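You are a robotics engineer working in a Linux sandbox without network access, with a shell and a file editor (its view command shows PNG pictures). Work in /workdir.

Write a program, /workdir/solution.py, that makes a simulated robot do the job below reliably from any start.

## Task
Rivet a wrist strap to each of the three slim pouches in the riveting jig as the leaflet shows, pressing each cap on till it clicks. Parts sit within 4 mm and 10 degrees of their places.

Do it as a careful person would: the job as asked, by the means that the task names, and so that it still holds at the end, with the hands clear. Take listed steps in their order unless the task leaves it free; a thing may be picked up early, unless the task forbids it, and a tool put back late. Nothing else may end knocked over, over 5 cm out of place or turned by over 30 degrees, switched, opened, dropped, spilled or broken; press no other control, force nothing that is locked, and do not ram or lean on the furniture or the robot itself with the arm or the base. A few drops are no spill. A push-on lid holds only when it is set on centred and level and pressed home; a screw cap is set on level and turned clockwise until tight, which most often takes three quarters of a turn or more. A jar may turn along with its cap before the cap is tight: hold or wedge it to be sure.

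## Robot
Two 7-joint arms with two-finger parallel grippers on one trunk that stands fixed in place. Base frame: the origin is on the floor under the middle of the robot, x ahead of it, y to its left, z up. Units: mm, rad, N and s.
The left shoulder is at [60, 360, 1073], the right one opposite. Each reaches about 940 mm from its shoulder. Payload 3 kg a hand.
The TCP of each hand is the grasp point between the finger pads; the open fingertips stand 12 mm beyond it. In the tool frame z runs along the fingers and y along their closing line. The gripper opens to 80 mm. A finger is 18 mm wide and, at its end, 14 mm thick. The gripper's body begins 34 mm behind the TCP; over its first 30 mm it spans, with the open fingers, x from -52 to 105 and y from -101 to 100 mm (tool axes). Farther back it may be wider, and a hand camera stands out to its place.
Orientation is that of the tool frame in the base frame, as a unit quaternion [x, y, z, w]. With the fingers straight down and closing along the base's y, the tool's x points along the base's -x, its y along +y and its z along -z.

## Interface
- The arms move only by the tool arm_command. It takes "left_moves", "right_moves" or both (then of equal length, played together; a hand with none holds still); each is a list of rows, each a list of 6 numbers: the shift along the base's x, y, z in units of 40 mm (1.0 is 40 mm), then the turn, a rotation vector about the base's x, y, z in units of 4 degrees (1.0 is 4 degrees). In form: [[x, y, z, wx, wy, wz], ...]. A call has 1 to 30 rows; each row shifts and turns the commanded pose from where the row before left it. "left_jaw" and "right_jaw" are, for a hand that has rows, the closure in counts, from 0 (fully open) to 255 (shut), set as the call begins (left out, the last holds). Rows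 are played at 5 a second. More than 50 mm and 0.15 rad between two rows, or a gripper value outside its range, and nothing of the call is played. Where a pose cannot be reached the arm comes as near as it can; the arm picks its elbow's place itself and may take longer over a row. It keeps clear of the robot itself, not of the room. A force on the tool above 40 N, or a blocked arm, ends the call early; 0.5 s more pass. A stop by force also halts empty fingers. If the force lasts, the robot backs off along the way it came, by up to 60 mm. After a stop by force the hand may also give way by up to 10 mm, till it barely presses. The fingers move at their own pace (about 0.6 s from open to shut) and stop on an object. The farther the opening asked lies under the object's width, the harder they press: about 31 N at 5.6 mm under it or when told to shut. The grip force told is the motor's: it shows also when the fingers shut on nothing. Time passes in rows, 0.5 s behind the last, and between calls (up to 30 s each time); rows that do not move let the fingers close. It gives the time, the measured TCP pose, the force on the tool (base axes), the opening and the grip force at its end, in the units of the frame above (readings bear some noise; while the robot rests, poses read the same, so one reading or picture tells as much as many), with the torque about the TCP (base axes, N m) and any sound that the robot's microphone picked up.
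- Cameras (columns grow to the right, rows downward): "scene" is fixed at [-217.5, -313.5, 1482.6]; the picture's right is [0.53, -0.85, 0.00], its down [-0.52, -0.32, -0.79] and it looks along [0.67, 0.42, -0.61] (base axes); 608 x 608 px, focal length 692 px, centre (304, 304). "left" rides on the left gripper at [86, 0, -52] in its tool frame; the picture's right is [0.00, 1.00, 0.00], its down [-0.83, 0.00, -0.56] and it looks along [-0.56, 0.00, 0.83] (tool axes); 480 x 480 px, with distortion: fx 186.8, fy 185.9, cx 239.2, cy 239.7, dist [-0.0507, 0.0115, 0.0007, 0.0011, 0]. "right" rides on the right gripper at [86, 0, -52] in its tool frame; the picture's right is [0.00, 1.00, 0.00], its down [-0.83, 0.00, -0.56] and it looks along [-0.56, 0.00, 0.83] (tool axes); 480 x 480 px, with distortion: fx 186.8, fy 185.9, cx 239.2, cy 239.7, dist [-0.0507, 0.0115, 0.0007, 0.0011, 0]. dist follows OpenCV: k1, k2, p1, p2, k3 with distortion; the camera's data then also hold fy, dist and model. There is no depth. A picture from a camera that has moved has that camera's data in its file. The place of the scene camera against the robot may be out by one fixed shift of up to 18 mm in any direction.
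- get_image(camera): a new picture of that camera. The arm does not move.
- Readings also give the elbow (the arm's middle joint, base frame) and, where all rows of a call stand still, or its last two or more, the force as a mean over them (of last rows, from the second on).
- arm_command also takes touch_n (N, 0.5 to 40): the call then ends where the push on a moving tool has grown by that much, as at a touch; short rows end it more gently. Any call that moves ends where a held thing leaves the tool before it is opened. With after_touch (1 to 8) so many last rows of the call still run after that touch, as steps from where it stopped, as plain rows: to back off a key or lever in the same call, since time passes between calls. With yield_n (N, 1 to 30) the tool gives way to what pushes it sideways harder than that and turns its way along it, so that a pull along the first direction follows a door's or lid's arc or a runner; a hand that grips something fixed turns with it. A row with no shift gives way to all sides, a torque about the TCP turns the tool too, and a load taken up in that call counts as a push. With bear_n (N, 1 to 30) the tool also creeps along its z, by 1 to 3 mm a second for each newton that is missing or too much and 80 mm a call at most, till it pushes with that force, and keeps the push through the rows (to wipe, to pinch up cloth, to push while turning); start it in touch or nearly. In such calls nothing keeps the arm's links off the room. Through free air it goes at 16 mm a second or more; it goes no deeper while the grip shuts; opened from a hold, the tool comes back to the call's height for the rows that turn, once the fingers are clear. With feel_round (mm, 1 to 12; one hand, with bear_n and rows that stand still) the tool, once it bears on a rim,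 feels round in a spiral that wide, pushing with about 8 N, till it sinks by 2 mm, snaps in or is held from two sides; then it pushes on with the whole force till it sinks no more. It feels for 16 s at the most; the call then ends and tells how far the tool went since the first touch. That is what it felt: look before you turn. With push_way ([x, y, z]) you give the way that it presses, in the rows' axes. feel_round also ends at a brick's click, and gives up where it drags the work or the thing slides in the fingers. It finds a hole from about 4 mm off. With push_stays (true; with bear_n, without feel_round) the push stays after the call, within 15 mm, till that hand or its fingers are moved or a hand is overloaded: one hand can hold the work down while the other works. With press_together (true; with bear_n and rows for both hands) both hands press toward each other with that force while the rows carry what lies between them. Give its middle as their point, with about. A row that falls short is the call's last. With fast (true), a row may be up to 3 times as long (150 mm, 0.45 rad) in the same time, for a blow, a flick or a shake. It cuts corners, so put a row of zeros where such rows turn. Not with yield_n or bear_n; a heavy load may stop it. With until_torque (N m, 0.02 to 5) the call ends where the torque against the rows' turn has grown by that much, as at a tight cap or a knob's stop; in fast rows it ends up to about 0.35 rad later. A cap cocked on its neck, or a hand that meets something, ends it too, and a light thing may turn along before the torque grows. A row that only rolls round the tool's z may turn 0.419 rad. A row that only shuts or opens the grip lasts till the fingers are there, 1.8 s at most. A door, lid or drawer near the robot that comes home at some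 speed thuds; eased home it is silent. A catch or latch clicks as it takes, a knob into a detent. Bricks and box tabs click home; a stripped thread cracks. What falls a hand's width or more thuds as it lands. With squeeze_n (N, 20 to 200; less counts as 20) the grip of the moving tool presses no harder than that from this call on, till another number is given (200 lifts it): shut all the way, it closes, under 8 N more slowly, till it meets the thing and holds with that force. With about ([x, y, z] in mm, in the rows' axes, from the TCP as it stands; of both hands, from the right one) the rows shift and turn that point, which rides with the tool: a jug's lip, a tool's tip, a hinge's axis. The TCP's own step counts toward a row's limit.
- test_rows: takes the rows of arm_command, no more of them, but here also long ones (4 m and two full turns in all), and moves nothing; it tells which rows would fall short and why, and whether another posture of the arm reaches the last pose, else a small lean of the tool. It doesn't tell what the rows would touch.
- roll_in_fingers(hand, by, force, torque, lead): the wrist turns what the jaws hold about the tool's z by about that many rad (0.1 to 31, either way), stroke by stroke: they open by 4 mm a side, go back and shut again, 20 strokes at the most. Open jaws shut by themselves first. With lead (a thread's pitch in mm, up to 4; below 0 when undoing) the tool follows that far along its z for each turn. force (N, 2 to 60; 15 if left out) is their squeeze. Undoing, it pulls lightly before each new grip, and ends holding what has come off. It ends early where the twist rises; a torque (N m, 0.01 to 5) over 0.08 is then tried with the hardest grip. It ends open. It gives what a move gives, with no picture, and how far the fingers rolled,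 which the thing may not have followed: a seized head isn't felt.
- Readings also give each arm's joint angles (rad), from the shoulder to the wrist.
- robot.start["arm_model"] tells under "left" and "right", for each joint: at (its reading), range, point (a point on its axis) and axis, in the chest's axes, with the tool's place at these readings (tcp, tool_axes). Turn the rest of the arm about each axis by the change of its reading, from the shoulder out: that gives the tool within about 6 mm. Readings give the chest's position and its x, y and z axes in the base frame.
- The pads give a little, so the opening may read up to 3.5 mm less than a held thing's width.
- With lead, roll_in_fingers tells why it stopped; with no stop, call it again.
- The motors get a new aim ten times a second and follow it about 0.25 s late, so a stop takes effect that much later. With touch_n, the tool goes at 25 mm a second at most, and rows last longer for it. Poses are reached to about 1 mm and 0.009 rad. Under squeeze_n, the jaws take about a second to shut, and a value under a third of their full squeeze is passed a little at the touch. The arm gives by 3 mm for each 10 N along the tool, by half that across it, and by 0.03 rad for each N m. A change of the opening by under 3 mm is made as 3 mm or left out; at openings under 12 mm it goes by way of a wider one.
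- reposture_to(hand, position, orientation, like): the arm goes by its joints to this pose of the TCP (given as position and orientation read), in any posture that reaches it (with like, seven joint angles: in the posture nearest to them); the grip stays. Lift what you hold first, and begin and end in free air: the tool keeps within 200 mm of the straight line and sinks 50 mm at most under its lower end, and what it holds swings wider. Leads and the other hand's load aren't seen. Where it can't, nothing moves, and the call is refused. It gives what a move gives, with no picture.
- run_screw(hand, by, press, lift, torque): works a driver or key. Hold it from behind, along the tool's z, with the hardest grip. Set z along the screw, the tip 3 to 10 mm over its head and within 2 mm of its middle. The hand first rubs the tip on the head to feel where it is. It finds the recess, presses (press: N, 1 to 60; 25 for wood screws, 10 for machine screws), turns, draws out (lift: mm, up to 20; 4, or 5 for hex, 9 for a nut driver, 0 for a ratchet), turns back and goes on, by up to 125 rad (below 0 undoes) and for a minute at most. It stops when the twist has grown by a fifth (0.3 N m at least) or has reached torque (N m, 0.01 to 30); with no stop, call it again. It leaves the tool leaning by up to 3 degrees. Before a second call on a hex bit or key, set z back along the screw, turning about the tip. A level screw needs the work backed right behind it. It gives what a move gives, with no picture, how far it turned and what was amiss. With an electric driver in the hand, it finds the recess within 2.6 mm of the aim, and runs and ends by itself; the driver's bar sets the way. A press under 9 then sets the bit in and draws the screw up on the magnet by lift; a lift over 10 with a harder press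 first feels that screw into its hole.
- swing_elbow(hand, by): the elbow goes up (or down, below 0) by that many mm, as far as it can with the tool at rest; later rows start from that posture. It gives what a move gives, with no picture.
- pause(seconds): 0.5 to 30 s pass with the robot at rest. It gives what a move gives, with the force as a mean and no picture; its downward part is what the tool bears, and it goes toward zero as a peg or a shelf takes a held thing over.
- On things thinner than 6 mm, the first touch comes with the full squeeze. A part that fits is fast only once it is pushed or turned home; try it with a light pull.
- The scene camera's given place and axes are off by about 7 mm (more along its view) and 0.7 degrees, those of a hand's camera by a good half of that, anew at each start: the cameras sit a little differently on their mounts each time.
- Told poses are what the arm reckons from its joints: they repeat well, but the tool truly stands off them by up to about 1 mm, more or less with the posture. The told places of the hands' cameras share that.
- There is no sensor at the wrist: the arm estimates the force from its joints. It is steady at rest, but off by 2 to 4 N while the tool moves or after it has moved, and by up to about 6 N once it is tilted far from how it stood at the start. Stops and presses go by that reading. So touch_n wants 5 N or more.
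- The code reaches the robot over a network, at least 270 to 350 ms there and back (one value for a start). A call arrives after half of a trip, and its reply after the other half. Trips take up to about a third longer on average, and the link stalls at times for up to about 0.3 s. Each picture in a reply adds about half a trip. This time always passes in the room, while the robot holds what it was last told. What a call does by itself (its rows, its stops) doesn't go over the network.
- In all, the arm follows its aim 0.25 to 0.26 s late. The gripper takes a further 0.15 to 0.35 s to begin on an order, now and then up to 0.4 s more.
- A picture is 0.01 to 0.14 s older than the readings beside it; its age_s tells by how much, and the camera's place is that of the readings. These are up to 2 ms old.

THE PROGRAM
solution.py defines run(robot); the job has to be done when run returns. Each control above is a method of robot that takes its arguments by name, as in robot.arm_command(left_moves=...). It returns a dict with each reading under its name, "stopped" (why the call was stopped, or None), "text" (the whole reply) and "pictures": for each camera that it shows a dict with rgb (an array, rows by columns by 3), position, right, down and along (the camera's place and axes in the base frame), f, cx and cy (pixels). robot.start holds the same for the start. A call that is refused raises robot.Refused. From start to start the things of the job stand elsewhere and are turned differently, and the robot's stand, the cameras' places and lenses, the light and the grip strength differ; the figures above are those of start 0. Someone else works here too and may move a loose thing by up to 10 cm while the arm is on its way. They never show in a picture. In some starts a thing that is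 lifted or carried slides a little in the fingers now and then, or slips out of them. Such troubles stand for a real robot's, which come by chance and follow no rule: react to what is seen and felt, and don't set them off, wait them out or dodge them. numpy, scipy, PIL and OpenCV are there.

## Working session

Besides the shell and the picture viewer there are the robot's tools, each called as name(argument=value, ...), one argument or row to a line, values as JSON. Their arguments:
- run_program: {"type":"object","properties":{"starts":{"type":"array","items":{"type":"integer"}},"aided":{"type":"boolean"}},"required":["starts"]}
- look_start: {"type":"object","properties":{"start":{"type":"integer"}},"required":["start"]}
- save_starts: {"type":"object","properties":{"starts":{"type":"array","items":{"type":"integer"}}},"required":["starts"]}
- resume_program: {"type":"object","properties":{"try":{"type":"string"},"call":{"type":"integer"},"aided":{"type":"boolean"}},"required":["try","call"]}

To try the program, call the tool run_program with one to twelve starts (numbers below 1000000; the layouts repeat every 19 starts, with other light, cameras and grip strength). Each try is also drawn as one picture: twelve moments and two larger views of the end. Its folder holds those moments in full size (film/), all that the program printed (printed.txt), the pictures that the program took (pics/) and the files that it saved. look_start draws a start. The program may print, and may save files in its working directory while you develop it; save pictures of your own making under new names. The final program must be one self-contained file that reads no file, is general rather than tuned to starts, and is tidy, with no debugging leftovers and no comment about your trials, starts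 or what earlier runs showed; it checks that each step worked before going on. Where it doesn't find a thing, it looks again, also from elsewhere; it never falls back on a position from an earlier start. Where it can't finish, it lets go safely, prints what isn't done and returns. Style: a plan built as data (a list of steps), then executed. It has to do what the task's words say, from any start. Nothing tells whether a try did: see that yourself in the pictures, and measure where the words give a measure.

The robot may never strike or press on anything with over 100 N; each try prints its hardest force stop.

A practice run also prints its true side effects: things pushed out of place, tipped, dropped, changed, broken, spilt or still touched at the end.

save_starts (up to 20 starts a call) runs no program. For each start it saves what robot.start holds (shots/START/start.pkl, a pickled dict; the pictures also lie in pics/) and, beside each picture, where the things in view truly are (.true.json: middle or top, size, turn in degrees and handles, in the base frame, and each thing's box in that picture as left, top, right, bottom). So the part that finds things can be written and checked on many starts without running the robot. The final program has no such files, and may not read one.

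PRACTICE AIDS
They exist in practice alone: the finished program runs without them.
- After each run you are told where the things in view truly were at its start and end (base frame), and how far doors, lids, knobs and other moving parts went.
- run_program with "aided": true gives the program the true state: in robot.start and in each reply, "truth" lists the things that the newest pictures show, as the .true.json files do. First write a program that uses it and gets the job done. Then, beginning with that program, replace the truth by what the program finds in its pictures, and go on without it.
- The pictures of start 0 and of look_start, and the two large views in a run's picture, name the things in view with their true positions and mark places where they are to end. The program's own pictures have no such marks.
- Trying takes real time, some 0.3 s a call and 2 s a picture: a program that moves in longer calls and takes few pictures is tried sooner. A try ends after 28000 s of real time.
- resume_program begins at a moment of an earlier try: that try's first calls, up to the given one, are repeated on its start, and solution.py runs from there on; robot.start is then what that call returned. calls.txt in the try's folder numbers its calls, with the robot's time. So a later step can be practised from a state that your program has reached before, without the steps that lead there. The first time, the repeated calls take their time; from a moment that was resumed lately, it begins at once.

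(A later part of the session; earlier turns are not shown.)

```bash
cd /workdir; cat src/f_finding.py; sed -n 80,200p src/c_shapes.py
```

```text
# ---------------------------------------------------------------- finding things

STEEL_TINT = (-0.01, -0.055)


def tints(view):
    """Logarithms of red and blue against green, with the gripper's grey body as neutral."""
    logs = np.log(view.smooth + 4)
    tint = np.dstack([logs[..., 0] - logs[..., 1], logs[..., 2] - logs[..., 1]])
    return tint - np.median(tint[-25:].reshape(-1, 2), axis=0)


def redness(view):
    """How much redder than the green table top each pixel is."""
    red = tints(view)[..., 0]
    return red - np.percentile(red[view.hidden == 0], 15)


def darkness(view, width):
    """Logarithm of how much darker each pixel is than what surrounds things of this many pixels."""
    green = np.log(cv2.GaussianBlur(view.rgb[..., 1], (0, 0), 1.0) + 4)
    return cv2.morphologyEx(green, cv2.MORPH_BLACKHAT, np.ones((width, width), np.uint8))


def lightness(view):
    """Logarithm of each pixel's brightness against the picture's usual one."""
    logs = np.log(view.smooth[..., 1] + 4)
    return soft(logs - np.median(logs[view.hidden == 0]), -1, 1)


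def pouch_colour(view):
    """Dark, and neither as green as the table nor as brown as the jig."""
    return np.min([soft(darkness(view, 121), 0.2, 0.6), soft(redness(view), 0.03, 0.1), soft(tints(view)[..., 1], -0.065, 0.015)], axis=0)


def shine(view):
    """How much each pixel looks like steel: grey without being dark, or a small glint; more so at an edge."""
    grey = soft(np.linalg.norm(tints(view) - STEEL_TINT, axis=-1), 0.12, 0.04)
    logs = np.log(view.smooth + 4)
    glint = logs[..., 1] - np.log(cv2.medianBlur(view.smooth[..., 1].astype(np.uint8), 21) + 4.0)
    edge = np.hypot(cv2.Sobel(logs, -1, 1, 0), cv2.Sobel(logs, -1, 0, 1)).max(-1)
    return np.minimum(np.maximum(grey, soft(glint, 0.1, 0.4)), soft(darkness(view, 41), 0.75, 0.45)) + np.tanh(edge / 0.32)


def gleam(view):
    """How much a white highlight close by stands out."""
    white = cv2.GaussianBlur(view.rgb.min(-1), (0, 0), 1.0)
    around = np.maximum(cv2.medianBlur(white.astype(np.uint8), 21), np.median(white[view.hidden == 0]))
    return soft(cv2.dilate(np.log((white + 4) / (around + 4.0)), np.ones((7, 7), np.uint8)), 0.05, 0.5)


def soft(values, low, high):
    """From -1 at `low` to 1 at `high`."""
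    return np.clip(2 * (values - low) / (high - low) - 1, -1, 1).astype(np.float32)


class Chart:
    """A level grid of cells, onto which pictures are laid as if seen from straight above."""

    def __init__(self, base, xs, ys, z, cell):
        self.cell = cell
        xs, ys = np.arange(*xs, cell), np.arange(*ys, cell)
        self.points = apply(base, np.stack([*np.meshgrid(xs, ys, indexing='ij'), np.full((len(xs), len(ys)), z)], -1))
        self.yaw = yaw_of(base)

    def lay(self, view, image, jig=None):
        """The image's value at each cell, and how finely the picture shows the cell (0: not at all)."""
        seen = apply(inverse(view.camera), self.points)
        uv = view.pixels(seen)
        shown = view.shows(uv) & (np.hypot(seen[..., 0], seen[..., 1]) < 2 * seen[..., 2])
        if jig is not None:
            shown &= ~behind_leaflet(view.camera[:3, 3], self.points, jig)
        reach = np.linalg.norm(seen, axis=-1)
        return sample(image, uv), shown * (view.camera[2, 3] - self.points[..., 2]) * (200 / reach) ** 3 / 200

    def merge(self, views, feature, jig=None, doubt=1e-3, unseen=0):
        laid = [self.lay(view, feature(view), jig) for view in views] + [(np.full(self.points.shape[:2], unseen), doubt)]
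        return (sum(value * weight for value, weight in laid) / sum(weight for _, weight in laid)).astype(np.float32)

    def kernel(self, patches, yaw):
        """Patches are (low corner, high corner, value); later ones cover earlier ones."""
        half = int(max(np.hypot(*np.abs([low, high]).max(0)) for low, high, _ in patches) / self.cell) + 1
        steps = np.arange(-half, half + 1) * self.cell
        local = np.stack(np.meshgrid(steps, steps, indexing='ij'), -1) @ turn(0, 0, yaw)[:2, :2]
        kernel = np.zeros(local.shape[:2], np.float32)
        for low, high, value in patches:
            kernel[((local >= low) & (local <= high)).all(-1)] = value
        for sign in (1, -1):
            kernel[kernel * sign > 0] /= 2 * max(abs(kernel[kernel * sign > 0].sum()), 1)
        return kernel

    def match(self, values, patches, yaws):
        """For each cell the best agreement (up to 1) with a pattern centred there, and its yaw."""
        stack = np.stack([cv2.filter2D(values, -1, self.kernel(patches, yaw), borderType=cv2.BORDER_CONSTANT) for yaw in yaws])
        return stack.max(0), np.asarray(yaws)[stack.argmax(0)]

    def peaks(self, score, least, spacing, yaws=None):
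        """The best places in falling order."""
        score, found = score.copy(), []
        while score.max() > least and len(found) < 12:
            cell = np.unravel_index(score.argmax(), score.shape)
            place = self.points[cell]
            found.append(Found(level(*place, self.yaw + (0 if yaws is None else yaws[cell])), float(score[cell])))
            score[np.linalg.norm(self.points - place, axis=-1) < spacing] = -np.inf
        return found


def behind_leaflet(eye, points, jig):
    local = inverse(jig @ LEAFLET)
    eye, points = apply(local, eye), apply(local, points)
    share = eye[0] / np.minimum(eye[0] - points[..., 0], -1e-6)
    crossing = eye[1] + share * (points[..., 1] - eye[1])
    return (points[..., 0] > -5) & (np.minimum(np.abs(crossing), np.abs(points[..., 1]) - 3) < LEAFLET_HALF + 5)


def pooled(spots):
    """The spots in falling order, without those that lie close to a better one."""
    kept = []
    for spot in ranked(spots):
        if all(apart(spot.frame[:3, 3], better.frame[:3, 3]) > 12 for better in kept):
            kept.append(spot)
    return kept


def spot_jig(view):
    chart = Chart(np.eye(4), (150, 1000), (-550, 850), TABLE_ABOUT + PLATE[2], 3.0)
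    x, y, _ = PLATE
    patches = [((-x - 25, -y - 15), (x - 10, y + 15), -1), ((-x, -y), (x, y), 1)]
    score, yaws = chart.match(chart.merge([view], lambda v: soft(redness(v), 0.05, 0.17)), patches, span(-15, 15, 3))
    return [Found(found.frame @ level(0, 0, -PLATE[2]), found.support) for found in chart.peaks(score, 0.55, 200, yaws)]


def locate_board(views, jig):
    """The frame of the board that holds the tabs and caps, or None."""
    chart = Chart(jig, (-300, 300), (-650, -100), BOARD[2], 2.5)
    x, y, _ = BOARD
    patches = [((-x - 12, -y - 12), (x + 12, y + 12), -1), ((-x, -y), (x, y), 1)]
    patches += [((TAB_X - 12, row - 9), (TAB_X + 9, row + 9), -1) for row in BOARD_ROWS]
    values = chart.merge(views, lambda v: soft(redness(v), 0.12, 0.24), jig)
    score, yaws = chart.match(values, patches, span(-60, 60, 3))
    for top, _ in chart.peaks(score, 0.5, 200, yaws):
        return locate(views, board_shape, top @ level(0, 0, -BOARD[2]), (3, 3, FIXED, FIXED, FIXED, 2), 0, (5, 4, 3, 2, 1.5)).frame
    return None


def spot_bars(views, room, height, half_width, gap=0):
    """Frames under the middles of dark things as long as a pouch; which end has the flap is left open."""
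    chart = Chart(room.jig, *TABLE_TOP, height, 2.5)
    half = np.array([(POUCH_HIGH[0] - POUCH_LOW[0]) / 2 - gap, half_width])
    patches = [(-half - gap - 10, half + gap + 10, -1), (-half - gap, half + gap, 0), (-half, half, 1)]
    score, yaws = chart.match(chart.merge(views, pouch_colour, room.jig, unseen=-0.5), patches, span(-90, 86, 4))
    return [Found(found.frame @ level(0, 0, -height), found.support) for found in chart.peaks(score, 0.45, 45, yaws)]


def new_to(room, views):
    """The views with the known pouches and the tabs left out."""
    known = [piece for part in room.parts if part.kind in ('pouch', 'tab') for piece in part.solid]
    return [view.without(known) for view in views]


def spot_pouches(views, room):
    """Those that lie beside a known pouch show best without it, those that lie on it only with it."""
    return pooled(spot for these in (new_to(room, views), views) for spot in spot_bars(these, room, 16, (POUCH_HIGH[1] - POUCH_LOW[1]) / 2))


def spot_standing(views, room):
    """Pouches that stand on a long edge."""
    return spot_bars(new_to(room, views), room, 35, 8, 14)


def tabs_near(view, views, base, reach):
    """Tabs whose bright stud on its dark band shows in one picture within reach of a frame; all the pictures give their height."""
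    def rear_shape(eye):
        outline = lying_tab_shape(eye)
        return outline[outline[:, 0] < -12]

    chart = Chart(base, (-reach - 50, reach + 50), (-reach - 50, reach + 50), 0, 1.5)
    patches = [((x - half, -2.6), (x + half, 2.6), sign) for x, half, sign in ((0, 2.6, 1), (-9.5, 3.5, -1), (9.5, 3.5, -1), (42.5, 3.5, -1))]
    score, yaws = chart.match(chart.merge([view], lightness), patches, span(0, 350, 10))
    score[np.linalg.norm(chart.points - base[:3, 3], axis=-1) > reach] = 0
    for stud, _ in chart.peaks(score, 0.25, 14, yaws)[:3]:
        ray = stud[:3, 3] - view.camera[:3, 3]
        near_views = best_views(views, stud[:3, 3], 3) or [view]
        for pitch in (0, 14, -14):
            guesses = (stud @ level(0, 0, 0, yaw + end) @ frame(axes=turn(0, pitch, 0)) @ level(-TAB_STUD, 0, -5.3)
                       for yaw in span(-15, 15, 3) for end in (0, 180))
            guess = ranked(best_shift(near_views, rear_shape, guess, span(-18, 30, 2)[:, None] * ray / ray[2]) for guess in guesses)[0]
            found = locate(near_views, lying_tab_shape, guess.frame, (1.5, 1.5, 3, 8, 8, 3), 0, (4, 3, 2, 1.5, 1.5))
            yield Found(found.frame, found.support - 0.03 * (pitch != 0))


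def spot_tabs(views, room):
    """Frames at the studs of tabs that are not known yet."""
    known = [piece for part in room.parts if part.kind != 'pouch' for piece in part.solid[:2]]
    tabs = (found for view in views for found in tabs_near(view.without(known), views, level(*view.camera[:2, 3], room.table + 20), 180))
    return pooled(Found(level(*apply(place, (TAB_STUD, 0, 0))), support) for place, support in tabs if support > 0.25)


def spot_steel(views, room, feature=shine):
    """Places where something small and steely lies that is not a known thing."""
    chart = Chart(room.jig, (-215, 225), TABLE_TOP[1], 0.0, 1.5)
    chart.points[..., 2] = room.floor(chart.points) + 4
    views = [view.without(room.fixtures()) for view in views]
    values = chart.merge(views, feature, room.jig, 0.02, -1)
    middle = chart.match(values, [((-4.6, -4.6), (4.6, 4.6), 1)], [0])[0]
    around = np.sort([chart.match(values, [((8.5, -4), (14, 4), 1)], [yaw])[0] for yaw in span(0, 330, 30)], axis=0)
    return [Found(found.frame @ level(0, 0, -4), found.support) for found in chart.peaks(middle - around[-3:].mean(0), 0.2, 14)]


def spot_posts(views, room):
    """Also in the anvils, where one that has fallen, upright or on its side, outshines the anvil's top."""
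    anvils = [room.anvil(station) for station in range(len(ANVIL_YS))]
    filled = [anvil for anvil in anvils if any(shading(view, anvil @ level(0, 0, 1.5), (1, 2, 3, 4, 5), (7.5, 8.8), 95) > 1.2
                                               for view in best_views(views, anvil[:3, 3], 3))]
    gleaming = [spot for spot in spot_caps(views, room) if spot.support > 0.4]
    return [Found(anvil @ level(0, 0, CUP_FLOOR - ANVIL_TOP), 1.0) for anvil in filled] + pooled(spot_steel(views, room) + gleaming)


def spot_caps(views, room):
    return spot_steel(views, room, lambda view: 0.5 * shine(view) + 1.5 * gleam(view))


def resting_post(place, lean, azimuth):
    """Frame of a post with its middle over a place on the floor and its stem leaning toward an azimuth."""
    axes = turn(0, 0, azimuth) @ turn(0, lean, 0)
    lowest = apply(frame(axes=axes), turned(PROFILES['post']))[:, 2].min()
    return frame(place - axes[:, 2] * (4, 4, 0) - (0, 0, lowest), axes)


def best_views(views, place, count):
    """The views that show a place from nearest by."""
    ring = place + 9 * circle((0, 0, 0.5), 1, ANY, 6)[:, :3]
    clear = [view for view in views if view.shows(view.project(ring)).all() and apply(inverse(view.camera), place)[2] > 20]
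    return sorted(clear, key=lambda view: np.linalg.norm(view.camera[:3, 3] - place))[:count]


def highlight(views, place, radius, rank):
    """How white the brightest spots round a place are, against the pictures' usual brightness."""
    def whiteness(view):
        pixels = view.pixels(apply(inverse(view.camera), place) + disc)
        return np.percentile(sample(view.smooth, pixels[None]).min(-1), rank) / np.median(view.smooth[view.hidden == 0, 1])

    disc = np.vstack([circle((0, 0, 0), ring, ANY, 4 * radius)[:, :3] for ring in span(1, radius, 1)])
    return np.median([whiteness(view) for view in views])


def posed_posts(views, guess, shape, lean, spread, reach):
    """The best fits of a post with this lean within reach of a place on the floor, each with its outline's score."""
    shifts = grid(span(-reach, reach, 1), span(-reach, reach, 1), [0])
    starts = ranked(best_shift(views, shape, resting_post(guess[:3, 3], lean, azimuth), shifts) for azimuth in span(0, 345 * (lean > 0), 15))
    return [(*locate(views, shape, start, spread, 0, (2, 1.5, 1.5)), score) for start, score in starts[:3]]


def settle_post(views, guess):
    """How a post near this place on the floor lies, or else stands or leans. It is never dark, and glints if it leans."""
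    fits = posed_posts(views, guess, lying_post_shape, 109, (0.5, 1.5, 1.5, 10, FIXED, FIXED), 9)
    lying = ranked(Found(place, (support + score) / 2 + 0.03) for place, support, score in fits)[0]
    if lying.support > 0.5:
        return lying
    fits = posed_posts(views, guess, post_shape, 0, FLAT, 6)
    fits += [posed for posed in posed_posts(views, guess, post_shape, 40, (1.5, 1.5, 1.5, 10, 10, FIXED), 6) if lean_of(posed[0]) > 25]
    place, support, _ = max(fits, key=lambda posed: posed[1] + posed[2] - 0.22 * (lean_of(posed[0]) > 25))
    glint = highlight(views, apply(place, (0, 0, 4)), 8, 97)
    return Found(place, support + (0.15 * soft(glint, 1.0, 1.25) - 0.08 if lean_of(place) > 25 else -0.1 * (glint < 0.8)))


def shading(view, place, inner, outer, rank=50):
    """A percentile of the brightness on some circles round a place, as a share of the usual one on others."""
    def brightness(radii, rank):
        points = np.vstack([circle((0, 0, 0), radius, ANY, 16)[:, :3] for radius in radii])
        return np.percentile(sample(view.smooth, view.project(apply(place, points))[None]), rank)
    return brightness(inner, rank) / max(brightness(outer, 50), 1)


def cup_is_empty(view, anvil):
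    """An empty cup is darker than the anvil's top round it; a post's head is not."""
    return shading(view, anvil, (3.2, 4.0, 4.8), (7.5, 8.8)) < 0.83


def settle_pouch(views, guess):
    """How a pouch lies whose middle is near this frame: on its back or its face, flat or aslant, or
    else farther along its length, where its sides look the same. Its height and lean take two pictures."""
    def starts(rolls):
        return [guess @ level(0, 0, centre[2], yaw) @ frame(axes=turn(roll, 0, 0)) @ frame(-centre) for roll in rolls for yaw in (0, 180)]

    def settle(start, reach):
        shifts = grid(span(-reach, reach, 1.5), span(-reach, reach, 1.5), span(-12, 2.75 * reach, 3) if free else [0])
        start = best_shift(views, pouch_shape, start, shifts).frame
        whole = locate(views, pouch_shape, start, (3, 3, 3, 3, 4, 4) if free else FLAT_TURNING, 0, (5, 4, 3, 2, 1.5, 1.5))
        flap = locate(views, flap_shape, whole.frame, (0.5, 0.5, FIXED, FIXED, FIXED, 0.5), 0, (1.5,))
        return Found(flap.frame, flap.support - 0.04 * (lean_of(flap.frame) > 12))

    free, centre, results = len(views) > 1, np.array([*POUCH_MIDDLE, POUCH_HIGH[2] / 2]), []
    for rolls in ((0, 180), (20, -20), (160, -160))[:3 if free else 1]:
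        results += [settle(start, 12) for start in starts(rolls)]
        if ranked(results)[0].support < 0.7:
            results.append(settle(ranked(results)[0].frame, 6))
        if ranked(results)[0].support >= 0.7:
            return ranked(results)[0]
    lengthwise = grid(span(-102, 102, 1.5), span(-12, 12, 1.5), [0]) @ guess[:3, :3].T
    slid = (settle(best_shift(views, pouch_shape, start, lengthwise).frame, 6) for start in starts((0, 180)))
    return ranked(results + [found for found in slid if found.support >= 0.62])[0]


def settle_tab(views, guess):
    """How a tab lies whose stud is near this frame."""
    return ranked([Found(guess, 0.0), *(found for view in views for found in tabs_near(view, views, guess @ level(0, 0, 5), 20))])[0]


def mirror_image(axes, screen):
    """How a cap with these axes looks along a screen's z, in cells of 0.5 mm: 1 where it mirrors the room, -1 at its hole."""
    path = np.array([(0, 0), *CAP_PROFILE, (0, CAP_TOP)], float)
    rows = np.vstack([line((a[0], 0, a[1]), (b[0], 0, b[1]), ANY, 0.3) for a, b in zip(path, path[1:])])
    spins = np.array([(axes @ turn(0, 0, angle)).T for angle in span(0, 357.5, 2.5)])
    points, normals = (rows[:, :3] - CAP_MIDDLE) @ spins, rows[:, [5, 4, 3]] * (1, 1, -1) @ spins
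    toward = normals @ screen[:, 2]
    value = (soft(2 * toward * normals[..., 2] - screen[2, 2], -0.1, 0.25) + 1) / 2
    value[:, np.linalg.norm(rows[:, :3], axis=1) < 2.2] = -1
    column, row = np.round(2 * points[toward > 0] @ screen[:, :2] + 20).astype(int).T
    image = np.zeros((41, 41), np.float32)
    image[row, column] = value[toward > 0]
    return cv2.GaussianBlur(image, (0, 0), 1.0)


def steel_image(view, place, screen):
    """A picture's part round a place on such a screen: 1 where it is lighter or of another tint than the floor, -1 at dark spots."""
    steps = span(-24, 24, 0.5)
    uv = view.project(place + steps[:, None] * screen[:, 0] + steps[:, None, None] * screen[:, 1])
    logs = np.log(sample(view.smooth, uv) + 4)
    logs -= np.median(logs[22:-22, 22:-22], axis=(0, 1))
    light = logs.mean(-1)
    steel = np.tanh(np.linalg.norm(logs - light[..., None], axis=-1) / 0.07 + np.maximum(light, 0) / 0.3)
    hole = (soft(cv2.morphologyEx(light, cv2.MORPH_BLACKHAT, np.ones((13, 13), np.uint8)), 0.2, 0.6) + 1) / 2
    return ((steel * (1 - hole) - hole) * view.shows(uv)).astype(np.float32)


def cap_likeness(views, place):
    """The best matches near a place on the floor for a cap that is upright, on its dome and on its side."""
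    lies = [frame(CAP_MIDDLE), frame((0, 0, CAP_TOP) - CAP_MIDDLE, turn(180, 0, 0))]
    lies += [frame((0, 0, CAP_PROFILE[0][0]), turn(0, 0, azimuth) @ turn(0, 90, 0)) for azimuth in span(0, 350, 10)]
    shifts = grid(span(-9, 9, 0.5), span(-9, 9, 0.5), span(-10, 14, 1))
    totals = np.tile(-0.012 * np.minimum(np.abs(shifts[:, 2]), 4), (len(lies), 1))
    for view in views:
        ray = view.camera[:3, 3] - place - (0, 0, 5)
        right = unit(np.cross(ray, view.camera[:3, 1]))
        screen = np.c_[right, np.cross(unit(ray), right), unit(ray)]
        seen = steel_image(view, place + (0, 0, 5), screen)
        for total, lie in zip(totals, lies):
            agreement = cv2.matchTemplate(seen, mirror_image(lie[:3, :3], screen), cv2.TM_CCOEFF_NORMED)
            local = (shifts + lie[:3, 3] - (0, 0, 5)) @ screen
            uv = 2 * local[:, :2] / (1 - local[:, 2:] / np.linalg.norm(ray)) + len(agreement) // 2
            total += sample(agreement, uv.reshape(-1, 25, 2)).ravel() / len(views)
    found = [Found(frame(place + shifts[total.argmax()]) @ lie @ frame(-CAP_MIDDLE), total.max()) for total, lie in zip(totals, lies)]
    return found[0], found[1], ranked(found[2:])[0]


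def settle_cap(views, guess):
    """How a cap near this place on the floor lies. Its shine tells which way up it is, its outline where."""
    free = len(views) > 1
    shifts = grid(span(-6, 6, 1), span(-6, 6, 1), span(-10, 12, 2) if free else [0])
    upright, upturned = (locate(views, shape, best_shift(views, shape, start, shifts).frame, (1.5, 1.5, 1.5, lean, lean, FIXED) if free else FLAT)
                         for shape, start, lean in ((dome_shape, guess, 3), (underside_shape, guess @ frame((0, 0, CAP_TOP), turn(180, 0, 0)), 5)))
    on_rim, on_dome, on_side = cap_likeness(views, guess[:3, 3])
    if upturned.support > 0.5 and on_dome.support > max(0.5, on_rim.support - 0.08):
        return Found(upturned.frame, max(upturned.support, on_dome.support))
    toppled = locate(views, toppled_cap_shape, on_side.frame, (0.3, 1, 1, 8, FIXED, FIXED))
    lies_on_side = toppled.support > 0.3 and upright.support < 0.65 and on_side.support > max(0.55, on_rim.support - 0.12)
    place, support = (toppled.frame, on_side.support) if lies_on_side else upright
    return Found(place, support * (highlight(views, apply(place, CAP_MIDDLE), 4, 90) > 1.13))


def head_shape(eye):
    """A post's head: its upper edge from above, else its silhouette and the flat under it."""
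    rise = unit(eye)[2]
    head = circle((0, 0, POST_HEAD), 6.0, ANY, 36) if rise > 0.45 else silhouette(HEAD_PROFILE, eye)
    if rise < -0.3:
        head = np.vstack([head, circle((0, 0, 0), HEAD_PROFILE[0][0], ANY, 24)])
    return head[~crosses(head[:, :3], eye, 2.7, POST_HEAD, POST_LENGTH + 0.5)]


def post_shape(eye):
    stem = stem_shape(eye)
    return np.vstack([head_shape(eye), stem[~crosses(stem[:, :3], eye, 6.3, 0, POST_HEAD)]])


def lying_post_shape(eye):
    """The stem and the wall of the head, which shine; the head's faces mirror the table."""
    toward = unit(np.array([eye[0], eye[1], 0.0]))
    side = 2.0 * np.array([-toward[1], toward[0], 0.0])
    path = [sign * side + (0, 0, z) for sign, z in ((1, POST_HEAD + 1), (1, POST_LENGTH), (-1, POST_LENGTH), (-1, POST_HEAD + 1))]
    stem = np.vstack([line(a, b, BRIGHTER, 1.0) for a, b in zip(path, path[1:])])
    wall = np.vstack([circle((0, 0, 0.5), 5.3, BRIGHTER, 36), circle((0, 0, POST_HEAD), 6.0, BRIGHTER, 36) * (1, 1, 1, -1, -1, -1, 1)])
    return np.vstack([wall[wall[:, :3] @ toward > 1.5], stem[~crosses(stem[:, :3], eye, 6.3, 0, POST_HEAD)]])


def board_shape(eye):
    x, y, z = BOARD
    edges = polyline([(-x, -y), (x, -y), (x, y), (-x, y), (-x, -y)], z, ANY, 5)
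    return skirted(edges, eye, z)


def underside_shape(eye):
    """The cap's flat underside with the hole in it."""
    return np.vstack([circle((0, 0, 0), radius, kind, 24) * (1, -1, 1, 1, -1, 1, 1) for radius, kind in ((6.4, ANY), (2.2, DARKER))])


def toppled_cap_shape(eye):
    outline = silhouette(CAP_PROFILE, eye)
    return np.vstack([outline, underside_shape(eye)]) if unit(eye)[2] < -0.3 else outline


def cap_shape(eye):
    """From above, only the dome stands out against what lies behind it."""
    outline = toppled_cap_shape(eye)
    return outline[outline[:, 2] > 3.0] if unit(eye)[2] > 0.2 else outline


def dome_shape(eye):
    """The part of the cap that mirrors the ceiling; its wall mirrors the floor."""
    return silhouette(((6.15, 5.2), *CAP_PROFILE[2:]), eye)


def gripped_cap_shape(eye):
    """Over the dark tab the whole cap stands out."""
    outline = silhouette(CAP_PROFILE, eye)
    outline[:, 6] = BRIGHTER
    return outline


def two_faced(shape):
    """A pouch's back is the mirror image of its face."""
    def either(eye):
        if eye[2] > POUCH_HIGH[2] / 2:
            return shape(eye)
        outline = shape(eye * (1, 1, -1) + (0, 0, POUCH_HIGH[2])) * (1, 1, -1, -1, -1, 1, 1)
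        outline[:, 2] += POUCH_HIGH[2]
        return outline
    return either


@two_faced
def flap_shape(eye):
    (x, right, _), (_, left, _) = POUCH_LOW, POUCH_HIGH
    edges = polyline([(11, left), (x, left), (x, right), (11, right)], FLAP_TOP, DARKER, 2.5)
    stitches = [polyline([(-10.5, y + 1), (-10.5, y - 1)], FLAP_TOP, BRIGHTER, 2) for y in span(-10.6, 34.4, 5)]
    stitches += [polyline([(-9.4, y - 1), (-9.4, y + 1)], FLAP_TOP, BRIGHTER, 2) for y in span(-10.6, 34.4, 5)]
    edges = skirted(edges, eye, FLAP_TOP - FLAP_LOW)
    edges[:, 6] = ANY
    return np.vstack([edges, circle((0, 0, FLAP_TOP), 2.9, ANY, 28), *stitches])


def gripped_flap_shape(eye, opening):
    """Between the fingers the pouch is squashed to their opening."""
    outline = flap_shape(eye)
    outline[:, 1] *= min(1.0, (opening + 1.2) / (POUCH_HIGH[1] - POUCH_LOW[1]))
    return outline


@two_faced
def pouch_shape(eye):
    (_, right, _), (end, left, _) = POUCH_LOW, POUCH_HIGH
    sides = np.vstack([polyline([(15, right), (end - 3, right)], 11.0, DARKER, 4),
                       polyline([(end - 3, left), (15, left)], 11.0, DARKER, 4)])
    return np.vstack([flap_shape(eye), sides[np.abs(facing(sides, eye)) < 0.45]])


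def tab_shape(eye):
    half = [(10.9, 0), (10.9, 5.8), (4.2, 11.2), (0, 11.5), (-5.8, 11.4), (-14.5, 5.5), (-17.5, 5.5)]
    edges = np.vstack([polyline(half, TAB_THICK, DARKER, 1.2), polyline([(-21.05, 5), (-21.05, 0)], TAB_THICK, DARKER, 1.2),
                       polyline([(-29.2, 0), (-29.2, 3.8)], 4.7, DARKER, 1.2),
                       polyline([(-33, 4), (-39, 4)], 4.7, DARKER, 1.5),
                       polyline([(-49, 4), (-56, 4)], 4.7, DARKER, 1.5)])
    outline = [skirted(mirrored(edges), eye, TAB_THICK), circle((TAB_STUD, 0, 5.3), 3.7, BRIGHTER, 16)]
    if unit(eye)[2] > 0.9:
        outline.append(circle((0, 0, TAB_THICK), 2.45, DARKER, 20))
    return np.vstack(outline)


def lying_tab_shape(eye):
    """With the steel ring and the start of the strap, which show where the tab lies on something dark."""
    outer, inner = (circle((TAB_RING, 0, 2.2), radius, BRIGHTER, 40)[6:15] for radius in (9.2, 7.0))
    strap = polyline([(-58.5, 6.3), (-67, 6.6)], 3.0, DARKER)
    return np.vstack([tab_shape(eye), mirrored(np.vstack([outer, inner * (1, 1, 1, -1, -1, -1, 1), strap]))])
```

run_program(
  starts=[160,161,162,163,164,165,166,167,168,169,170,171],
)

```text
start 160: the program ran to its end; ended at 585 s after 287 calls; force stops 0; side effects: none; picture: runs/047_start160/film.png
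truly, at the start (base frame, mm): rivet post middle [442.0, -13.0, 747.0], turned 3.0 degrees; slim pouch middle [484.0, 379.0, 751.0], turned -180.0 degrees; short strap tab middle [398.0, -93.0, 763.0], turned -177.0 degrees; rivet post middle [473.0, -282.0, 747.0], turned 48.0 degrees; slim pouch middle [497.0, 509.0, 751.0], turned 33.0 degrees; short strap tab middle [401.0, -143.0, 763.0], turned -177.0 degrees; rivet post middle [584.0, -129.0, 747.0], turned -141.0 degrees; slim pouch middle [476.0, 663.0, 751.0], turned -161.0 degrees; short strap tab middle [403.0, -193.0, 763.0], turned -177.0 degrees; rivet cap middle [517.0, -88.0, 763.0], turned -87.0 degrees; rivet cap middle [519.0, -138.0, 763.0], turned -87.0 degrees; rivet cap middle [521.0, -188.0, 763.0], turned -87.0 degrees; strap leaflet middle [635.0, 165.0, 888.0], turned -90.0 degrees; riveting jig middle [465.0, 165.0, 754.0], turned -90.0 degrees; rivet board middle [457.0, -141.0, 751.0], turned -87.0 degrees; short wrist strap middle [314.0, -197.0, 751.0]
truly, at the end (base frame, mm): slim pouch middle [483.0, 270.0, 761.0], turned 179.0 degrees; short strap tab middle [398.0, 260.0, 765.0], turned -179.0 degrees; slim pouch middle [483.0, 175.0, 761.0], turned 179.0 degrees; short strap tab middle [398.0, 165.0, 765.0], turned 180.0 degrees; rivet post middle [420.0, 165.0, 764.0], turned -165.0 degrees; slim pouch middle [483.0, 80.0, 761.0], turned 179.0 degrees; short strap tab middle [398.0, 70.0, 765.0], turned -180.0 degrees; rivet cap middle [420.0, 260.0, 770.0], turned -87.0 degrees; short wrist strap middle [308.0, 259.0, 752.0]
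lay a pouch over the middle post: a pouch was no longer where it had been
All three straps are riveted.

start 161: the program ran to its end; ended at 863 s after 413 calls; force stops 0; side effects: none; picture: runs/047_start161/film.png
truly, at the start (base frame, mm): rivet post middle [446.0, 125.0, 747.0], turned 178.0 degrees; slim pouch middle [623.0, 353.0, 751.0], turned -169.0 degrees; short strap tab middle [507.0, -112.0, 763.0], turned 174.0 degrees; rivet post middle [693.0, -265.0, 747.0], turned 60.0 degrees; slim pouch middle [717.0, 494.0, 751.0], turned 102.0 degrees; short strap tab middle [502.0, -161.0, 763.0], turned 174.0 degrees; rivet post middle [809.0, -138.0, 747.0], turned 49.0 degrees; slim pouch middle [528.0, 519.0, 751.0], turned -109.0 degrees; short strap tab middle [497.0, -211.0, 763.0], turned 174.0 degrees; rivet cap middle [625.0, -123.0, 763.0], turned -96.0 degrees; rivet cap middle [620.0, -173.0, 763.0], turned -96.0 degrees; rivet cap middle [615.0, -223.0, 763.0], turned -96.0 degrees; strap leaflet middle [784.0, 115.0, 888.0], turned -90.0 degrees; riveting jig middle [615.0, 115.0, 754.0], turned -90.0 degrees; short wrist strap middle [408.0, -202.0, 749.0]; short wrist strap middle [413.0, -153.0, 750.0]
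truly, at the end (base frame, mm): slim pouch middle [633.0, 220.0, 761.0], turned 180.0 degrees; short strap tab middle [548.0, 210.0, 765.0], turned 180.0 degrees; slim pouch middle [633.0, 30.0, 761.0], turned 179.0 degrees; short strap tab middle [548.0, 115.0, 765.0], turned 179.0 degrees; rivet post middle [570.0, 20.0, 764.0], turned 62.0 degrees; slim pouch middle [633.0, 126.0, 761.0], turned -180.0 degrees; short strap tab middle [548.0, 20.0, 765.0], turned -179.0 degrees; rivet cap middle [570.0, 210.0, 770.0], turned -97.0 degrees; rivet cap middle [570.0, 115.0, 770.0], turned -23.0 degrees; rivet cap middle [570.0, 20.0, 770.0], turned -95.0 degrees; short wrist strap middle [459.0, 210.0, 752.0]
set a post into the middle anvil: the post slipped out of the fingers
lay a pouch over the left post: a pouch was no longer where it had been
All three straps are riveted.

start 162: the program ran to its end; ended at 623 s after 317 calls; force stops 0; side effects: none; picture: runs/047_start162/film.png
truly, at the start (base frame, mm): rivet post middle [417.0, -228.0, 747.0], turned 27.0 degrees; slim pouch middle [489.0, 389.0, 751.0], turned -4.0 degrees; short strap tab middle [571.0, -119.0, 763.0], turned 168.0 degrees; rivet post middle [550.0, -16.0, 747.0], turned 148.0 degrees; slim pouch middle [477.0, 511.0, 751.0], turned -167.0 degrees; short strap tab middle [560.0, -168.0, 763.0], turned 168.0 degrees; rivet post middle [712.0, -163.0, 756.0], turned -92.0 degrees; slim pouch middle [679.0, 548.0, 751.0], turned 69.0 degrees; short strap tab middle [549.0, -217.0, 763.0], turned 168.0 degrees; rivet cap middle [686.0, -144.0, 763.0], turned -102.0 degrees; rivet cap middle [676.0, -193.0, 763.0], turned -102.0 degrees; rivet cap middle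 [665.0, -242.0, 763.0], turned -102.0 degrees; strap leaflet middle [735.0, 165.0, 888.0], turned -90.0 degrees; riveting jig middle [565.0, 165.0, 754.0], turned -90.0 degrees; short wrist strap middle [462.0, -198.0, 751.0]; rivet board middle [615.0, -180.0, 751.0], turned -102.0 degrees
truly, at the end (base frame, mm): slim pouch middle [583.0, 270.0, 761.0], turned 179.0 degrees; short strap tab middle [498.0, 260.0, 765.0], turned -180.0 degrees; slim pouch middle [583.0, 175.0, 761.0], turned 180.0 degrees; short strap tab middle [498.0, 165.0, 765.0], turned -180.0 degrees; rivet post middle [520.0, 165.0, 764.0], turned -73.0 degrees; slim pouch middle [583.0, 80.0, 761.0], turned 179.0 degrees; short strap tab middle [498.0, 70.0, 765.0], turned -179.0 degrees; rivet cap middle [520.0, 260.0, 770.0], turned -109.0 degrees; rivet cap middle [520.0, 165.0, 770.0], turned -112.0 degrees; short wrist strap middle [409.0, 260.0, 752.0]
All three straps are riveted.

start 163: the program ran to its end; ended at 631 s after 328 calls; force stops 0; side effects: none; picture: runs/047_start163/film.png
truly, at the start (base frame, mm): rivet post middle [453.0, -121.0, 756.0], turned 152.0 degrees; slim pouch middle [481.0, 342.0, 751.0], turned -167.0 degrees; short strap tab middle [362.0, -158.0, 763.0], turned -174.0 degrees; rivet post middle [530.0, -151.0, 744.0], turned 115.0 degrees; slim pouch middle [641.0, 443.0, 751.0], turned -174.0 degrees; short strap tab middle [367.0, -208.0, 763.0], turned -174.0 degrees; rivet post middle [582.0, -78.0, 747.0], turned -61.0 degrees; slim pouch middle [577.0, 576.0, 751.0], turned 52.0 degrees; short strap tab middle [372.0, -258.0, 763.0], turned -174.0 degrees; rivet cap middle [480.0, -146.0, 763.0],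 turned -84.0 degrees; rivet cap middle [485.0, -196.0, 763.0], turned -84.0 degrees; rivet cap middle [489.0, -246.0, 763.0], turned -84.0 degrees; strap leaflet middle [685.0, 115.0, 888.0], turned -90.0 degrees; rivet board middle [423.0, -202.0, 751.0], turned -84.0 degrees; riveting jig middle [515.0, 115.0, 754.0], turned -90.0 degrees; short wrist strap middle [285.0, -266.0, 744.0]
truly, at the end (base frame, mm): slim pouch middle [533.0, 220.0, 761.0], turned 179.0 degrees; rivet post middle [470.0, 20.0, 764.0], turned 39.0 degrees; slim pouch middle [533.0, 30.0, 761.0], turned 179.0 degrees; rivet post middle [470.0, 115.0, 764.0], turned -95.0 degrees; slim pouch middle [533.0, 125.0, 761.0], turned 180.0 degrees; rivet board middle [423.0, -202.0, 751.0], turned -84.0 degrees
set a post into the middle anvil: the post slipped out of the fingers
lay a pouch over the left post: the pouch has slid in the fingers
All three straps are riveted.

start 164: the program ran to its end; ended at 489 s after 278 calls; force stops 0; side effects: none; picture: runs/047_start164/film.png
truly, at the start (base frame, mm): rivet post middle [557.0, -193.0, 747.0], turned 4.0 degrees; slim pouch middle [528.0, 446.0, 751.0], turned -176.0 degrees; short strap tab middle [404.0, -29.0, 763.0], turned -163.0 degrees; rivet post middle [410.0, -229.0, 747.0], turned 139.0 degrees; slim pouch middle [533.0, 549.0, 751.0], turned -164.0 degrees; short strap tab middle [419.0, -76.0, 763.0], turned -163.0 degrees; rivet post middle [460.0, 6.0, 756.0], turned 159.0 degrees; slim pouch middle [593.0, 692.0, 751.0], turned -139.0 degrees; short strap tab middle [434.0, -124.0, 763.0], turned -163.0 degrees; rivet cap middle [518.0, 6.0, 763.0], turned -73.0 degrees; rivet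 cap middle [532.0, -42.0, 763.0], turned -73.0 degrees; rivet cap middle [547.0, -89.0, 763.0], turned -73.0 degrees; strap leaflet middle [684.0, 215.0, 888.0], turned -90.0 degrees; riveting jig middle [515.0, 215.0, 754.0], turned -90.0 degrees; short wrist strap middle [348.0, -150.0, 751.0]; short wrist strap middle [333.0, -103.0, 751.0]
truly, at the end (base frame, mm): slim pouch middle [533.0, 321.0, 761.0], turned 180.0 degrees; slim pouch middle [532.0, 225.0, 761.0], turned -180.0 degrees; short strap tab middle [448.0, 214.0, 765.0], turned -179.0 degrees; slim pouch middle [533.0, 131.0, 761.0], turned -180.0 degrees; short strap tab middle [448.0, 120.0, 765.0], turned -180.0 degrees; rivet cap middle [470.0, 215.0, 770.0], turned -71.0 degrees; rivet cap middle [470.0, 120.0, 770.0], turned -72.0 degrees; short wrist strap middle [359.0, 310.0, 752.0]; short wrist strap middle [359.0, 214.0, 752.0]
All three straps are riveted.

start 165: the program ran to its end; ended at 534 s after 295 calls; force stops 0; side effects: none; picture: runs/047_start165/film.png
truly, at the start (base frame, mm): rivet post middle [387.0, -340.0, 747.0], turned -50.0 degrees; slim pouch middle [481.0, 300.0, 751.0], turned -170.0 degrees; short strap tab middle [484.0, -190.0, 763.0], turned -180.0 degrees; rivet post middle [622.0, -383.0, 747.0], turned 11.0 degrees; slim pouch middle [496.0, 404.0, 751.0], turned 171.0 degrees; short strap tab middle [484.0, -240.0, 763.0], turned -180.0 degrees; rivet post middle [346.0, 45.0, 747.0], turned 59.0 degrees; slim pouch middle [628.0, 534.0, 751.0], turned -10.0 degrees; short strap tab middle [484.0, -290.0, 763.0], turned -180.0 degrees; rivet cap middle [602.0, -190.0, 763.0], turned -90.0 degrees; rivet cap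 middle [602.0, -240.0, 763.0], turned -90.0 degrees; rivet cap middle [602.0, -290.0, 763.0], turned -90.0 degrees; strap leaflet middle [685.0, 65.0, 888.0], turned -90.0 degrees; riveting jig middle [515.0, 65.0, 754.0], turned -90.0 degrees; short wrist strap middle [394.0, -290.0, 751.0]; short wrist strap middle [394.0, -240.0, 751.0]
truly, at the end (base frame, mm): rivet post middle [470.0, 65.0, 764.0], turned -45.0 degrees; slim pouch middle [533.0, 171.0, 761.0], turned 179.0 degrees; rivet post middle [470.0, -30.0, 764.0], turned 10.0 degrees; slim pouch middle [533.0, 75.0, 761.0], turned 179.0 degrees; slim pouch middle [533.0, -20.0, 761.0], turned 179.0 degrees; rivet cap middle [470.0, 161.0, 770.0], turned -90.0 degrees; rivet cap middle [470.0, 65.0, 770.0], turned -90.0 degrees
All three straps are riveted.

start 166: the program ran to its end; ended at 647 s after 336 calls; force stops 0; side effects: none; picture: runs/047_start166/film.png
truly, at the start (base frame, mm): rivet post middle [646.0, -184.0, 747.0], turned -153.0 degrees; slim pouch middle [410.0, 338.0, 751.0], turned -170.0 degrees; short strap tab middle [389.0, -173.0, 763.0], turned 180.0 degrees; rivet post middle [478.0, -254.0, 756.0], turned 6.0 degrees; slim pouch middle [563.0, 436.0, 751.0], turned -4.0 degrees; short strap tab middle [389.0, -223.0, 763.0], turned 180.0 degrees; rivet post middle [611.0, -226.0, 747.0], turned 158.0 degrees; slim pouch middle [385.0, 611.0, 751.0], turned 18.0 degrees; short strap tab middle [389.0, -273.0, 763.0], turned 180.0 degrees; rivet cap middle [508.0, -174.0, 763.0], turned -90.0 degrees; rivet cap middle [507.0, -224.0, 763.0], turned -90.0 degrees; rivet cap middle [507.0, -274.0, 763.0], turned -90.0 degrees; strap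 leaflet middle [634.0, 115.0, 888.0], turned -90.0 degrees; riveting jig middle [465.0, 115.0, 754.0], turned -90.0 degrees; rivet board middle [445.0, -224.0, 751.0], turned -90.0 degrees; short wrist strap middle [299.0, -273.0, 751.0]
truly, at the end (base frame, mm): rivet post middle [420.0, 20.0, 764.0], turned -127.0 degrees; slim pouch middle [483.0, 220.0, 761.0], turned 179.0 degrees; short strap tab middle [398.0, 210.0, 765.0], turned -179.0 degrees; slim pouch middle [483.0, 126.0, 761.0], turned 179.0 degrees; short strap tab middle [398.0, 115.0, 765.0], turned -179.0 degrees; rivet post middle [420.0, 115.0, 764.0], turned 165.0 degrees; slim pouch middle [483.0, 30.0, 761.0], turned 179.0 degrees; short strap tab middle [398.0, 19.0, 765.0], turned -179.0 degrees; rivet cap middle [420.0, 210.0, 770.0], turned -90.0 degrees; rivet cap middle [420.0, 115.0, 770.0], turned -87.0 degrees; rivet cap middle [420.0, 20.0, 770.0], turned -97.0 degrees; short wrist strap middle [309.0, 209.0, 752.0]; rivet board middle [446.0, -223.0, 751.0], turned -90.0 degrees
set a post into the middle anvil: the post slipped out of the fingers
All three straps are riveted.

start 167: the program ran to its end; ended at 732 s after 373 calls; force stops 0; side effects: none; picture: runs/047_start167/film.png
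truly, at the start (base frame, mm): rivet post middle [415.0, -10.0, 749.0], turned 69.0 degrees; slim pouch middle [352.0, 403.0, 751.0], turned 10.0 degrees; short strap tab middle [370.0, -44.0, 763.0], turned 168.0 degrees; rivet post middle [556.0, -152.0, 747.0], turned -87.0 degrees; slim pouch middle [571.0, 465.0, 751.0], turned -10.0 degrees; short strap tab middle [359.0, -93.0, 763.0], turned 168.0 degrees; rivet post middle [605.0, -122.0, 747.0], turned -2.0 degrees; slim pouch middle [537.0, 564.0, 751.0], turned -177.0 degrees; short strap tab middle [348.0, -142.0, 763.0], turned 168.0 degrees; rivet cap middle [485.0, -69.0, 763.0], turned -102.0 degrees; rivet cap middle [475.0, -118.0, 763.0], turned -102.0 degrees; rivet cap middle [464.0, -167.0, 763.0], turned -102.0 degrees; strap leaflet middle [635.0, 165.0, 888.0], turned -90.0 degrees; rivet board middle [414.0, -105.0, 751.0], turned -102.0 degrees; riveting jig middle [465.0, 165.0, 754.0], turned -90.0 degrees; short wrist strap middle [261.0, -123.0, 750.0]
truly, at the end (base frame, mm): slim pouch middle [483.0, 271.0, 761.0], turned 179.0 degrees; short strap tab middle [398.0, 260.0, 765.0], turned -180.0 degrees; rivet post middle [420.0, 165.0, 764.0], turned -104.0 degrees; slim pouch middle [483.0, 175.0, 761.0], turned 179.0 degrees; short strap tab middle [398.0, 165.0, 765.0], turned -180.0 degrees; slim pouch middle [483.0, 81.0, 761.0], turned 179.0 degrees; short strap tab middle [398.0, 70.0, 765.0], turned -179.0 degrees; rivet cap middle [420.0, 260.0, 770.0], turned -103.0 degrees; rivet cap middle [420.0, 165.0, 770.0], turned -104.0 degrees; rivet cap middle [420.0, 70.0, 770.0], turned -103.0 degrees; short wrist strap middle [309.0, 260.0, 752.0]
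All three straps are riveted.

start 168: the program ran to its end; ended at 668 s after 333 calls; force stops 0; side effects: none; picture: runs/047_start168/film.png
truly, at the start (base frame, mm): rivet post middle [554.0, -28.0, 747.0], turned 43.0 degrees; slim pouch middle [402.0, 446.0, 751.0], turned -180.0 degrees; short strap tab middle [345.0, -10.0, 763.0], turned -173.0 degrees; rivet post middle [626.0, -166.0, 747.0], turned 106.0 degrees; slim pouch middle [490.0, 532.0, 751.0], turned 168.0 degrees; short strap tab middle [351.0, -60.0, 763.0], turned -173.0 degrees; rivet post middle [555.0, -169.0, 747.0], turned 74.0 degrees; slim pouch middle [531.0, 678.0, 751.0], turned 19.0 degrees; short strap tab middle [358.0, -109.0, 763.0], turned -173.0 degrees; rivet cap middle [463.0, 4.0, 763.0], turned -83.0 degrees; rivet cap middle [469.0, -45.0, 763.0], turned -83.0 degrees; rivet cap middle [475.0, -95.0, 763.0], turned -83.0 degrees; strap leaflet middle [634.0, 215.0, 888.0], turned -90.0 degrees; riveting jig middle [465.0, 215.0, 754.0], turned -90.0 degrees; rivet board middle [407.0, -53.0, 751.0], turned -83.0 degrees; short wrist strap middle [257.0, -21.0, 749.0]
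truly, at the end (base frame, mm): slim pouch middle [483.0, 321.0, 761.0], turned 179.0 degrees; short strap tab middle [398.0, 311.0, 765.0], turned 178.0 degrees; rivet post middle [420.0, 120.0, 764.0], turned 106.0 degrees; slim pouch middle [483.0, 225.0, 761.0], turned 179.0 degrees; short strap tab middle [398.0, 215.0, 765.0], turned -179.0 degrees; slim pouch middle [483.0, 130.0, 761.0], turned 179.0 degrees; short strap tab middle [398.0, 120.0, 765.0], turned -180.0 degrees; rivet cap middle [420.0, 310.0, 770.0], turned -77.0 degrees; rivet cap middle [420.0, 215.0, 770.0], turned -83.0 degrees; rivet cap middle [420.0, 120.0, 770.0], turned -82.0 degrees; short wrist strap middle [309.0, 314.0, 752.0]; short wrist strap middle [308.0, 213.0, 752.0]; riveting jig middle [465.0, 215.0, 754.0], turned -90.0 degrees
set a post into the left anvil: the post does not sit in the fingers as it should
set a post into the middle anvil: the post slipped out of the fingers
lay a pouch over the right post: the pouch has slid in the fingers
All three straps are riveted.

start 169: the program ran to its end; ended at 747 s after 386 calls; force stops 0; side effects: none; picture: runs/047_start169/film.png
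truly, at the start (base frame, mm): rivet post middle [565.0, -39.0, 744.0], turned 52.0 degrees; slim pouch middle [474.0, 385.0, 751.0], turned -14.0 degrees; short strap tab middle [484.0, -90.0, 763.0], turned 180.0 degrees; rivet post middle [545.0, -18.0, 747.0], turned -124.0 degrees; slim pouch middle [499.0, 487.0, 751.0], turned -179.0 degrees; short strap tab middle [484.0, -140.0, 763.0], turned 180.0 degrees; rivet post middle [557.0, -272.0, 747.0], turned -51.0 degrees; slim pouch middle [571.0, 620.0, 751.0], turned 174.0 degrees; short strap tab middle [484.0, -190.0, 763.0], turned 180.0 degrees; rivet cap middle [602.0, -90.0, 763.0], turned -90.0 degrees; rivet cap middle [602.0, -140.0, 763.0], turned -90.0 degrees; rivet cap middle [602.0, -190.0, 763.0], turned -90.0 degrees; strap leaflet middle [685.0, 165.0, 888.0], turned -90.0 degrees; riveting jig middle [515.0, 165.0, 754.0], turned -90.0 degrees; rivet board middle [540.0, -140.0, 751.0], turned -90.0 degrees; short wrist strap middle [394.0, -190.0, 751.0]
truly, at the end (base frame, mm): rivet post middle [470.0, 165.0, 764.0], turned 164.0 degrees; slim pouch middle [533.0, 80.0, 761.0], turned 179.0 degrees; short strap tab middle [448.0, 260.0, 765.0], turned 180.0 degrees; slim pouch middle [533.0, 270.0, 761.0], turned 180.0 degrees; short strap tab middle [448.0, 164.0, 765.0], turned 180.0 degrees; slim pouch middle [533.0, 175.0, 761.0], turned 180.0 degrees; short strap tab middle [448.0, 70.0, 765.0], turned 180.0 degrees; rivet cap middle [470.0, 260.0, 770.0], turned -90.0 degrees; rivet cap middle [470.0, 165.0, 770.0], turned -95.0 degrees; rivet cap middle [470.0, 70.0, 770.0], turned -90.0 degrees; short wrist strap middle [358.0, 260.0, 752.0]
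All three straps are riveted.

start 170: the program ran to its end; ended at 523 s after 273 calls; force stops 0; side effects: none; picture: runs/047_start170/film.png
truly, at the start (base frame, mm): rivet post middle [732.0, -26.0, 747.0], turned -34.0 degrees; slim pouch middle [495.0, 490.0, 751.0], turned 174.0 degrees; short strap tab middle [480.0, -5.0, 763.0], turned 175.0 degrees; rivet post middle [623.0, -91.0, 756.0], turned 2.0 degrees; slim pouch middle [462.0, 601.0, 751.0], turned 171.0 degrees; short strap tab middle [476.0, -55.0, 763.0], turned 175.0 degrees; rivet post middle [601.0, 82.0, 747.0], turned -34.0 degrees; slim pouch middle [590.0, 768.0, 751.0], turned 69.0 degrees; short strap tab middle [472.0, -104.0, 763.0], turned 175.0 degrees; rivet cap middle [598.0, -15.0, 763.0], turned -95.0 degrees; rivet cap middle [594.0, -64.0, 763.0], turned -95.0 degrees; rivet cap middle [590.0, -114.0, 763.0], turned -95.0 degrees; strap leaflet middle [734.0, 265.0, 888.0], turned -90.0 degrees; riveting jig middle [565.0, 265.0, 754.0], turned -90.0 degrees; short wrist strap middle [383.0, -97.0, 751.0]; rivet board middle [533.0, -59.0, 751.0], turned -95.0 degrees
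truly, at the end (base frame, mm): slim pouch middle [583.0, 370.0, 761.0], turned 180.0 degrees; short strap tab middle [497.0, 361.0, 765.0], turned 180.0 degrees; slim pouch middle [583.0, 275.0, 761.0], turned 180.0 degrees; short strap tab middle [498.0, 265.0, 765.0], turned 180.0 degrees; slim pouch middle [583.0, 180.0, 761.0], turned 180.0 degrees; short strap tab middle [498.0, 170.0, 765.0], turned 180.0 degrees; rivet cap middle [520.0, 360.0, 770.0], turned -95.0 degrees; rivet cap middle [520.0, 265.0, 770.0], turned -95.0 degrees; rivet cap middle [520.0, 170.0, 770.0], turned -96.0 degrees; short wrist strap middle [408.0, 361.0, 752.0]; short wrist strap middle [409.0, 265.0, 752.0]
All three straps are riveted.

start 171: the program ran to its end; ended at 539 s after 293 calls; force stops 0; side effects: none; picture: runs/047_start171/film.png
truly, at the start (base frame, mm): rivet post middle [289.0, 116.0, 747.0], turned -100.0 degrees; slim pouch middle [453.0, 487.0, 751.0], turned -175.0 degrees; short strap tab middle [346.0, 9.0, 763.0], turned -176.0 degrees; rivet post middle [592.0, -124.0, 747.0], turned 124.0 degrees; slim pouch middle [522.0, 589.0, 751.0], turned 176.0 degrees; short strap tab middle [350.0, -41.0, 763.0], turned -176.0 degrees; rivet post middle [498.0, -48.0, 756.0], turned -77.0 degrees; slim pouch middle [391.0, 734.0, 751.0], turned 57.0 degrees; short strap tab middle [353.0, -91.0, 763.0], turned -176.0 degrees; rivet cap middle [465.0, 17.0, 763.0], turned -86.0 degrees; rivet cap middle [468.0, -33.0, 763.0], turned -86.0 degrees; rivet cap middle [471.0, -83.0, 763.0], turned -86.0 degrees; strap leaflet middle [634.0, 265.0, 888.0], turned -90.0 degrees; riveting jig middle [465.0, 265.0, 754.0], turned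 -90.0 degrees; rivet board middle [406.0, -37.0, 751.0], turned -86.0 degrees; short wrist strap middle [264.0, -97.0, 750.0]
truly, at the end (base frame, mm): slim pouch middle [483.0, 370.0, 761.0], turned 179.0 degrees; short strap tab middle [398.0, 360.0, 765.0], turned 180.0 degrees; slim pouch middle [483.0, 275.0, 761.0], turned 180.0 degrees; short strap tab middle [397.0, 265.0, 765.0], turned 180.0 degrees; slim pouch middle [482.0, 180.0, 761.0], turned 180.0 degrees; short strap tab middle [398.0, 170.0, 765.0], turned 180.0 degrees; rivet cap middle [420.0, 360.0, 770.0], turned -86.0 degrees; rivet cap middle [420.0, 265.0, 770.0], turned -86.0 degrees; rivet cap middle [420.0, 170.0, 770.0], turned -86.0 degrees; short wrist strap middle [309.0, 361.0, 752.0]; short wrist strap middle [308.0, 265.0, 752.0]; riveting jig middle [465.0, 265.0, 754.0], turned -90.0 degrees; strap leaflet middle [634.0, 265.0, 888.0], turned -90.0 degrees
lay a strap tab over the middle post: the tab does not sit in the fingers as it should
All three straps are riveted.
```

```bash
cd /workdir/dev; cat ends.py; python ends.py 047; ls ../runs/047_start163 ../runs/047_start163/film
```

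```text
import sys,glob
import numpy as np
from PIL import Image
from view import *
run=sys.argv[1]; ims=[];lab=[]
for d in sorted(glob.glob(f'/workdir/runs/{run}_start*')):
    p=sorted(glob.glob(d+'/pics/*_left.png')+glob.glob(d+'/pics/*_right.png'),key=lambda p:int(p.split('/')[-1].split('_')[0]))[-1]
    ims.append(np.array(Image.open(p).convert('RGB'))[100:400]); lab.append(d.split('start')[-1])
sheet(ims,4,'a.png',lab)
../runs/047_start163:
calls.txt
film
film.png
pics
printed.txt
solution.py

../runs/047_start163/film:
00_0s.png
01_28s.png
02_67s.png
03_95s.png
04_119s.png
05_155s.png
06_209s.png
07_264s.png
08_327s.png
09_407s.png
10_532s.png
11_631s.png
```

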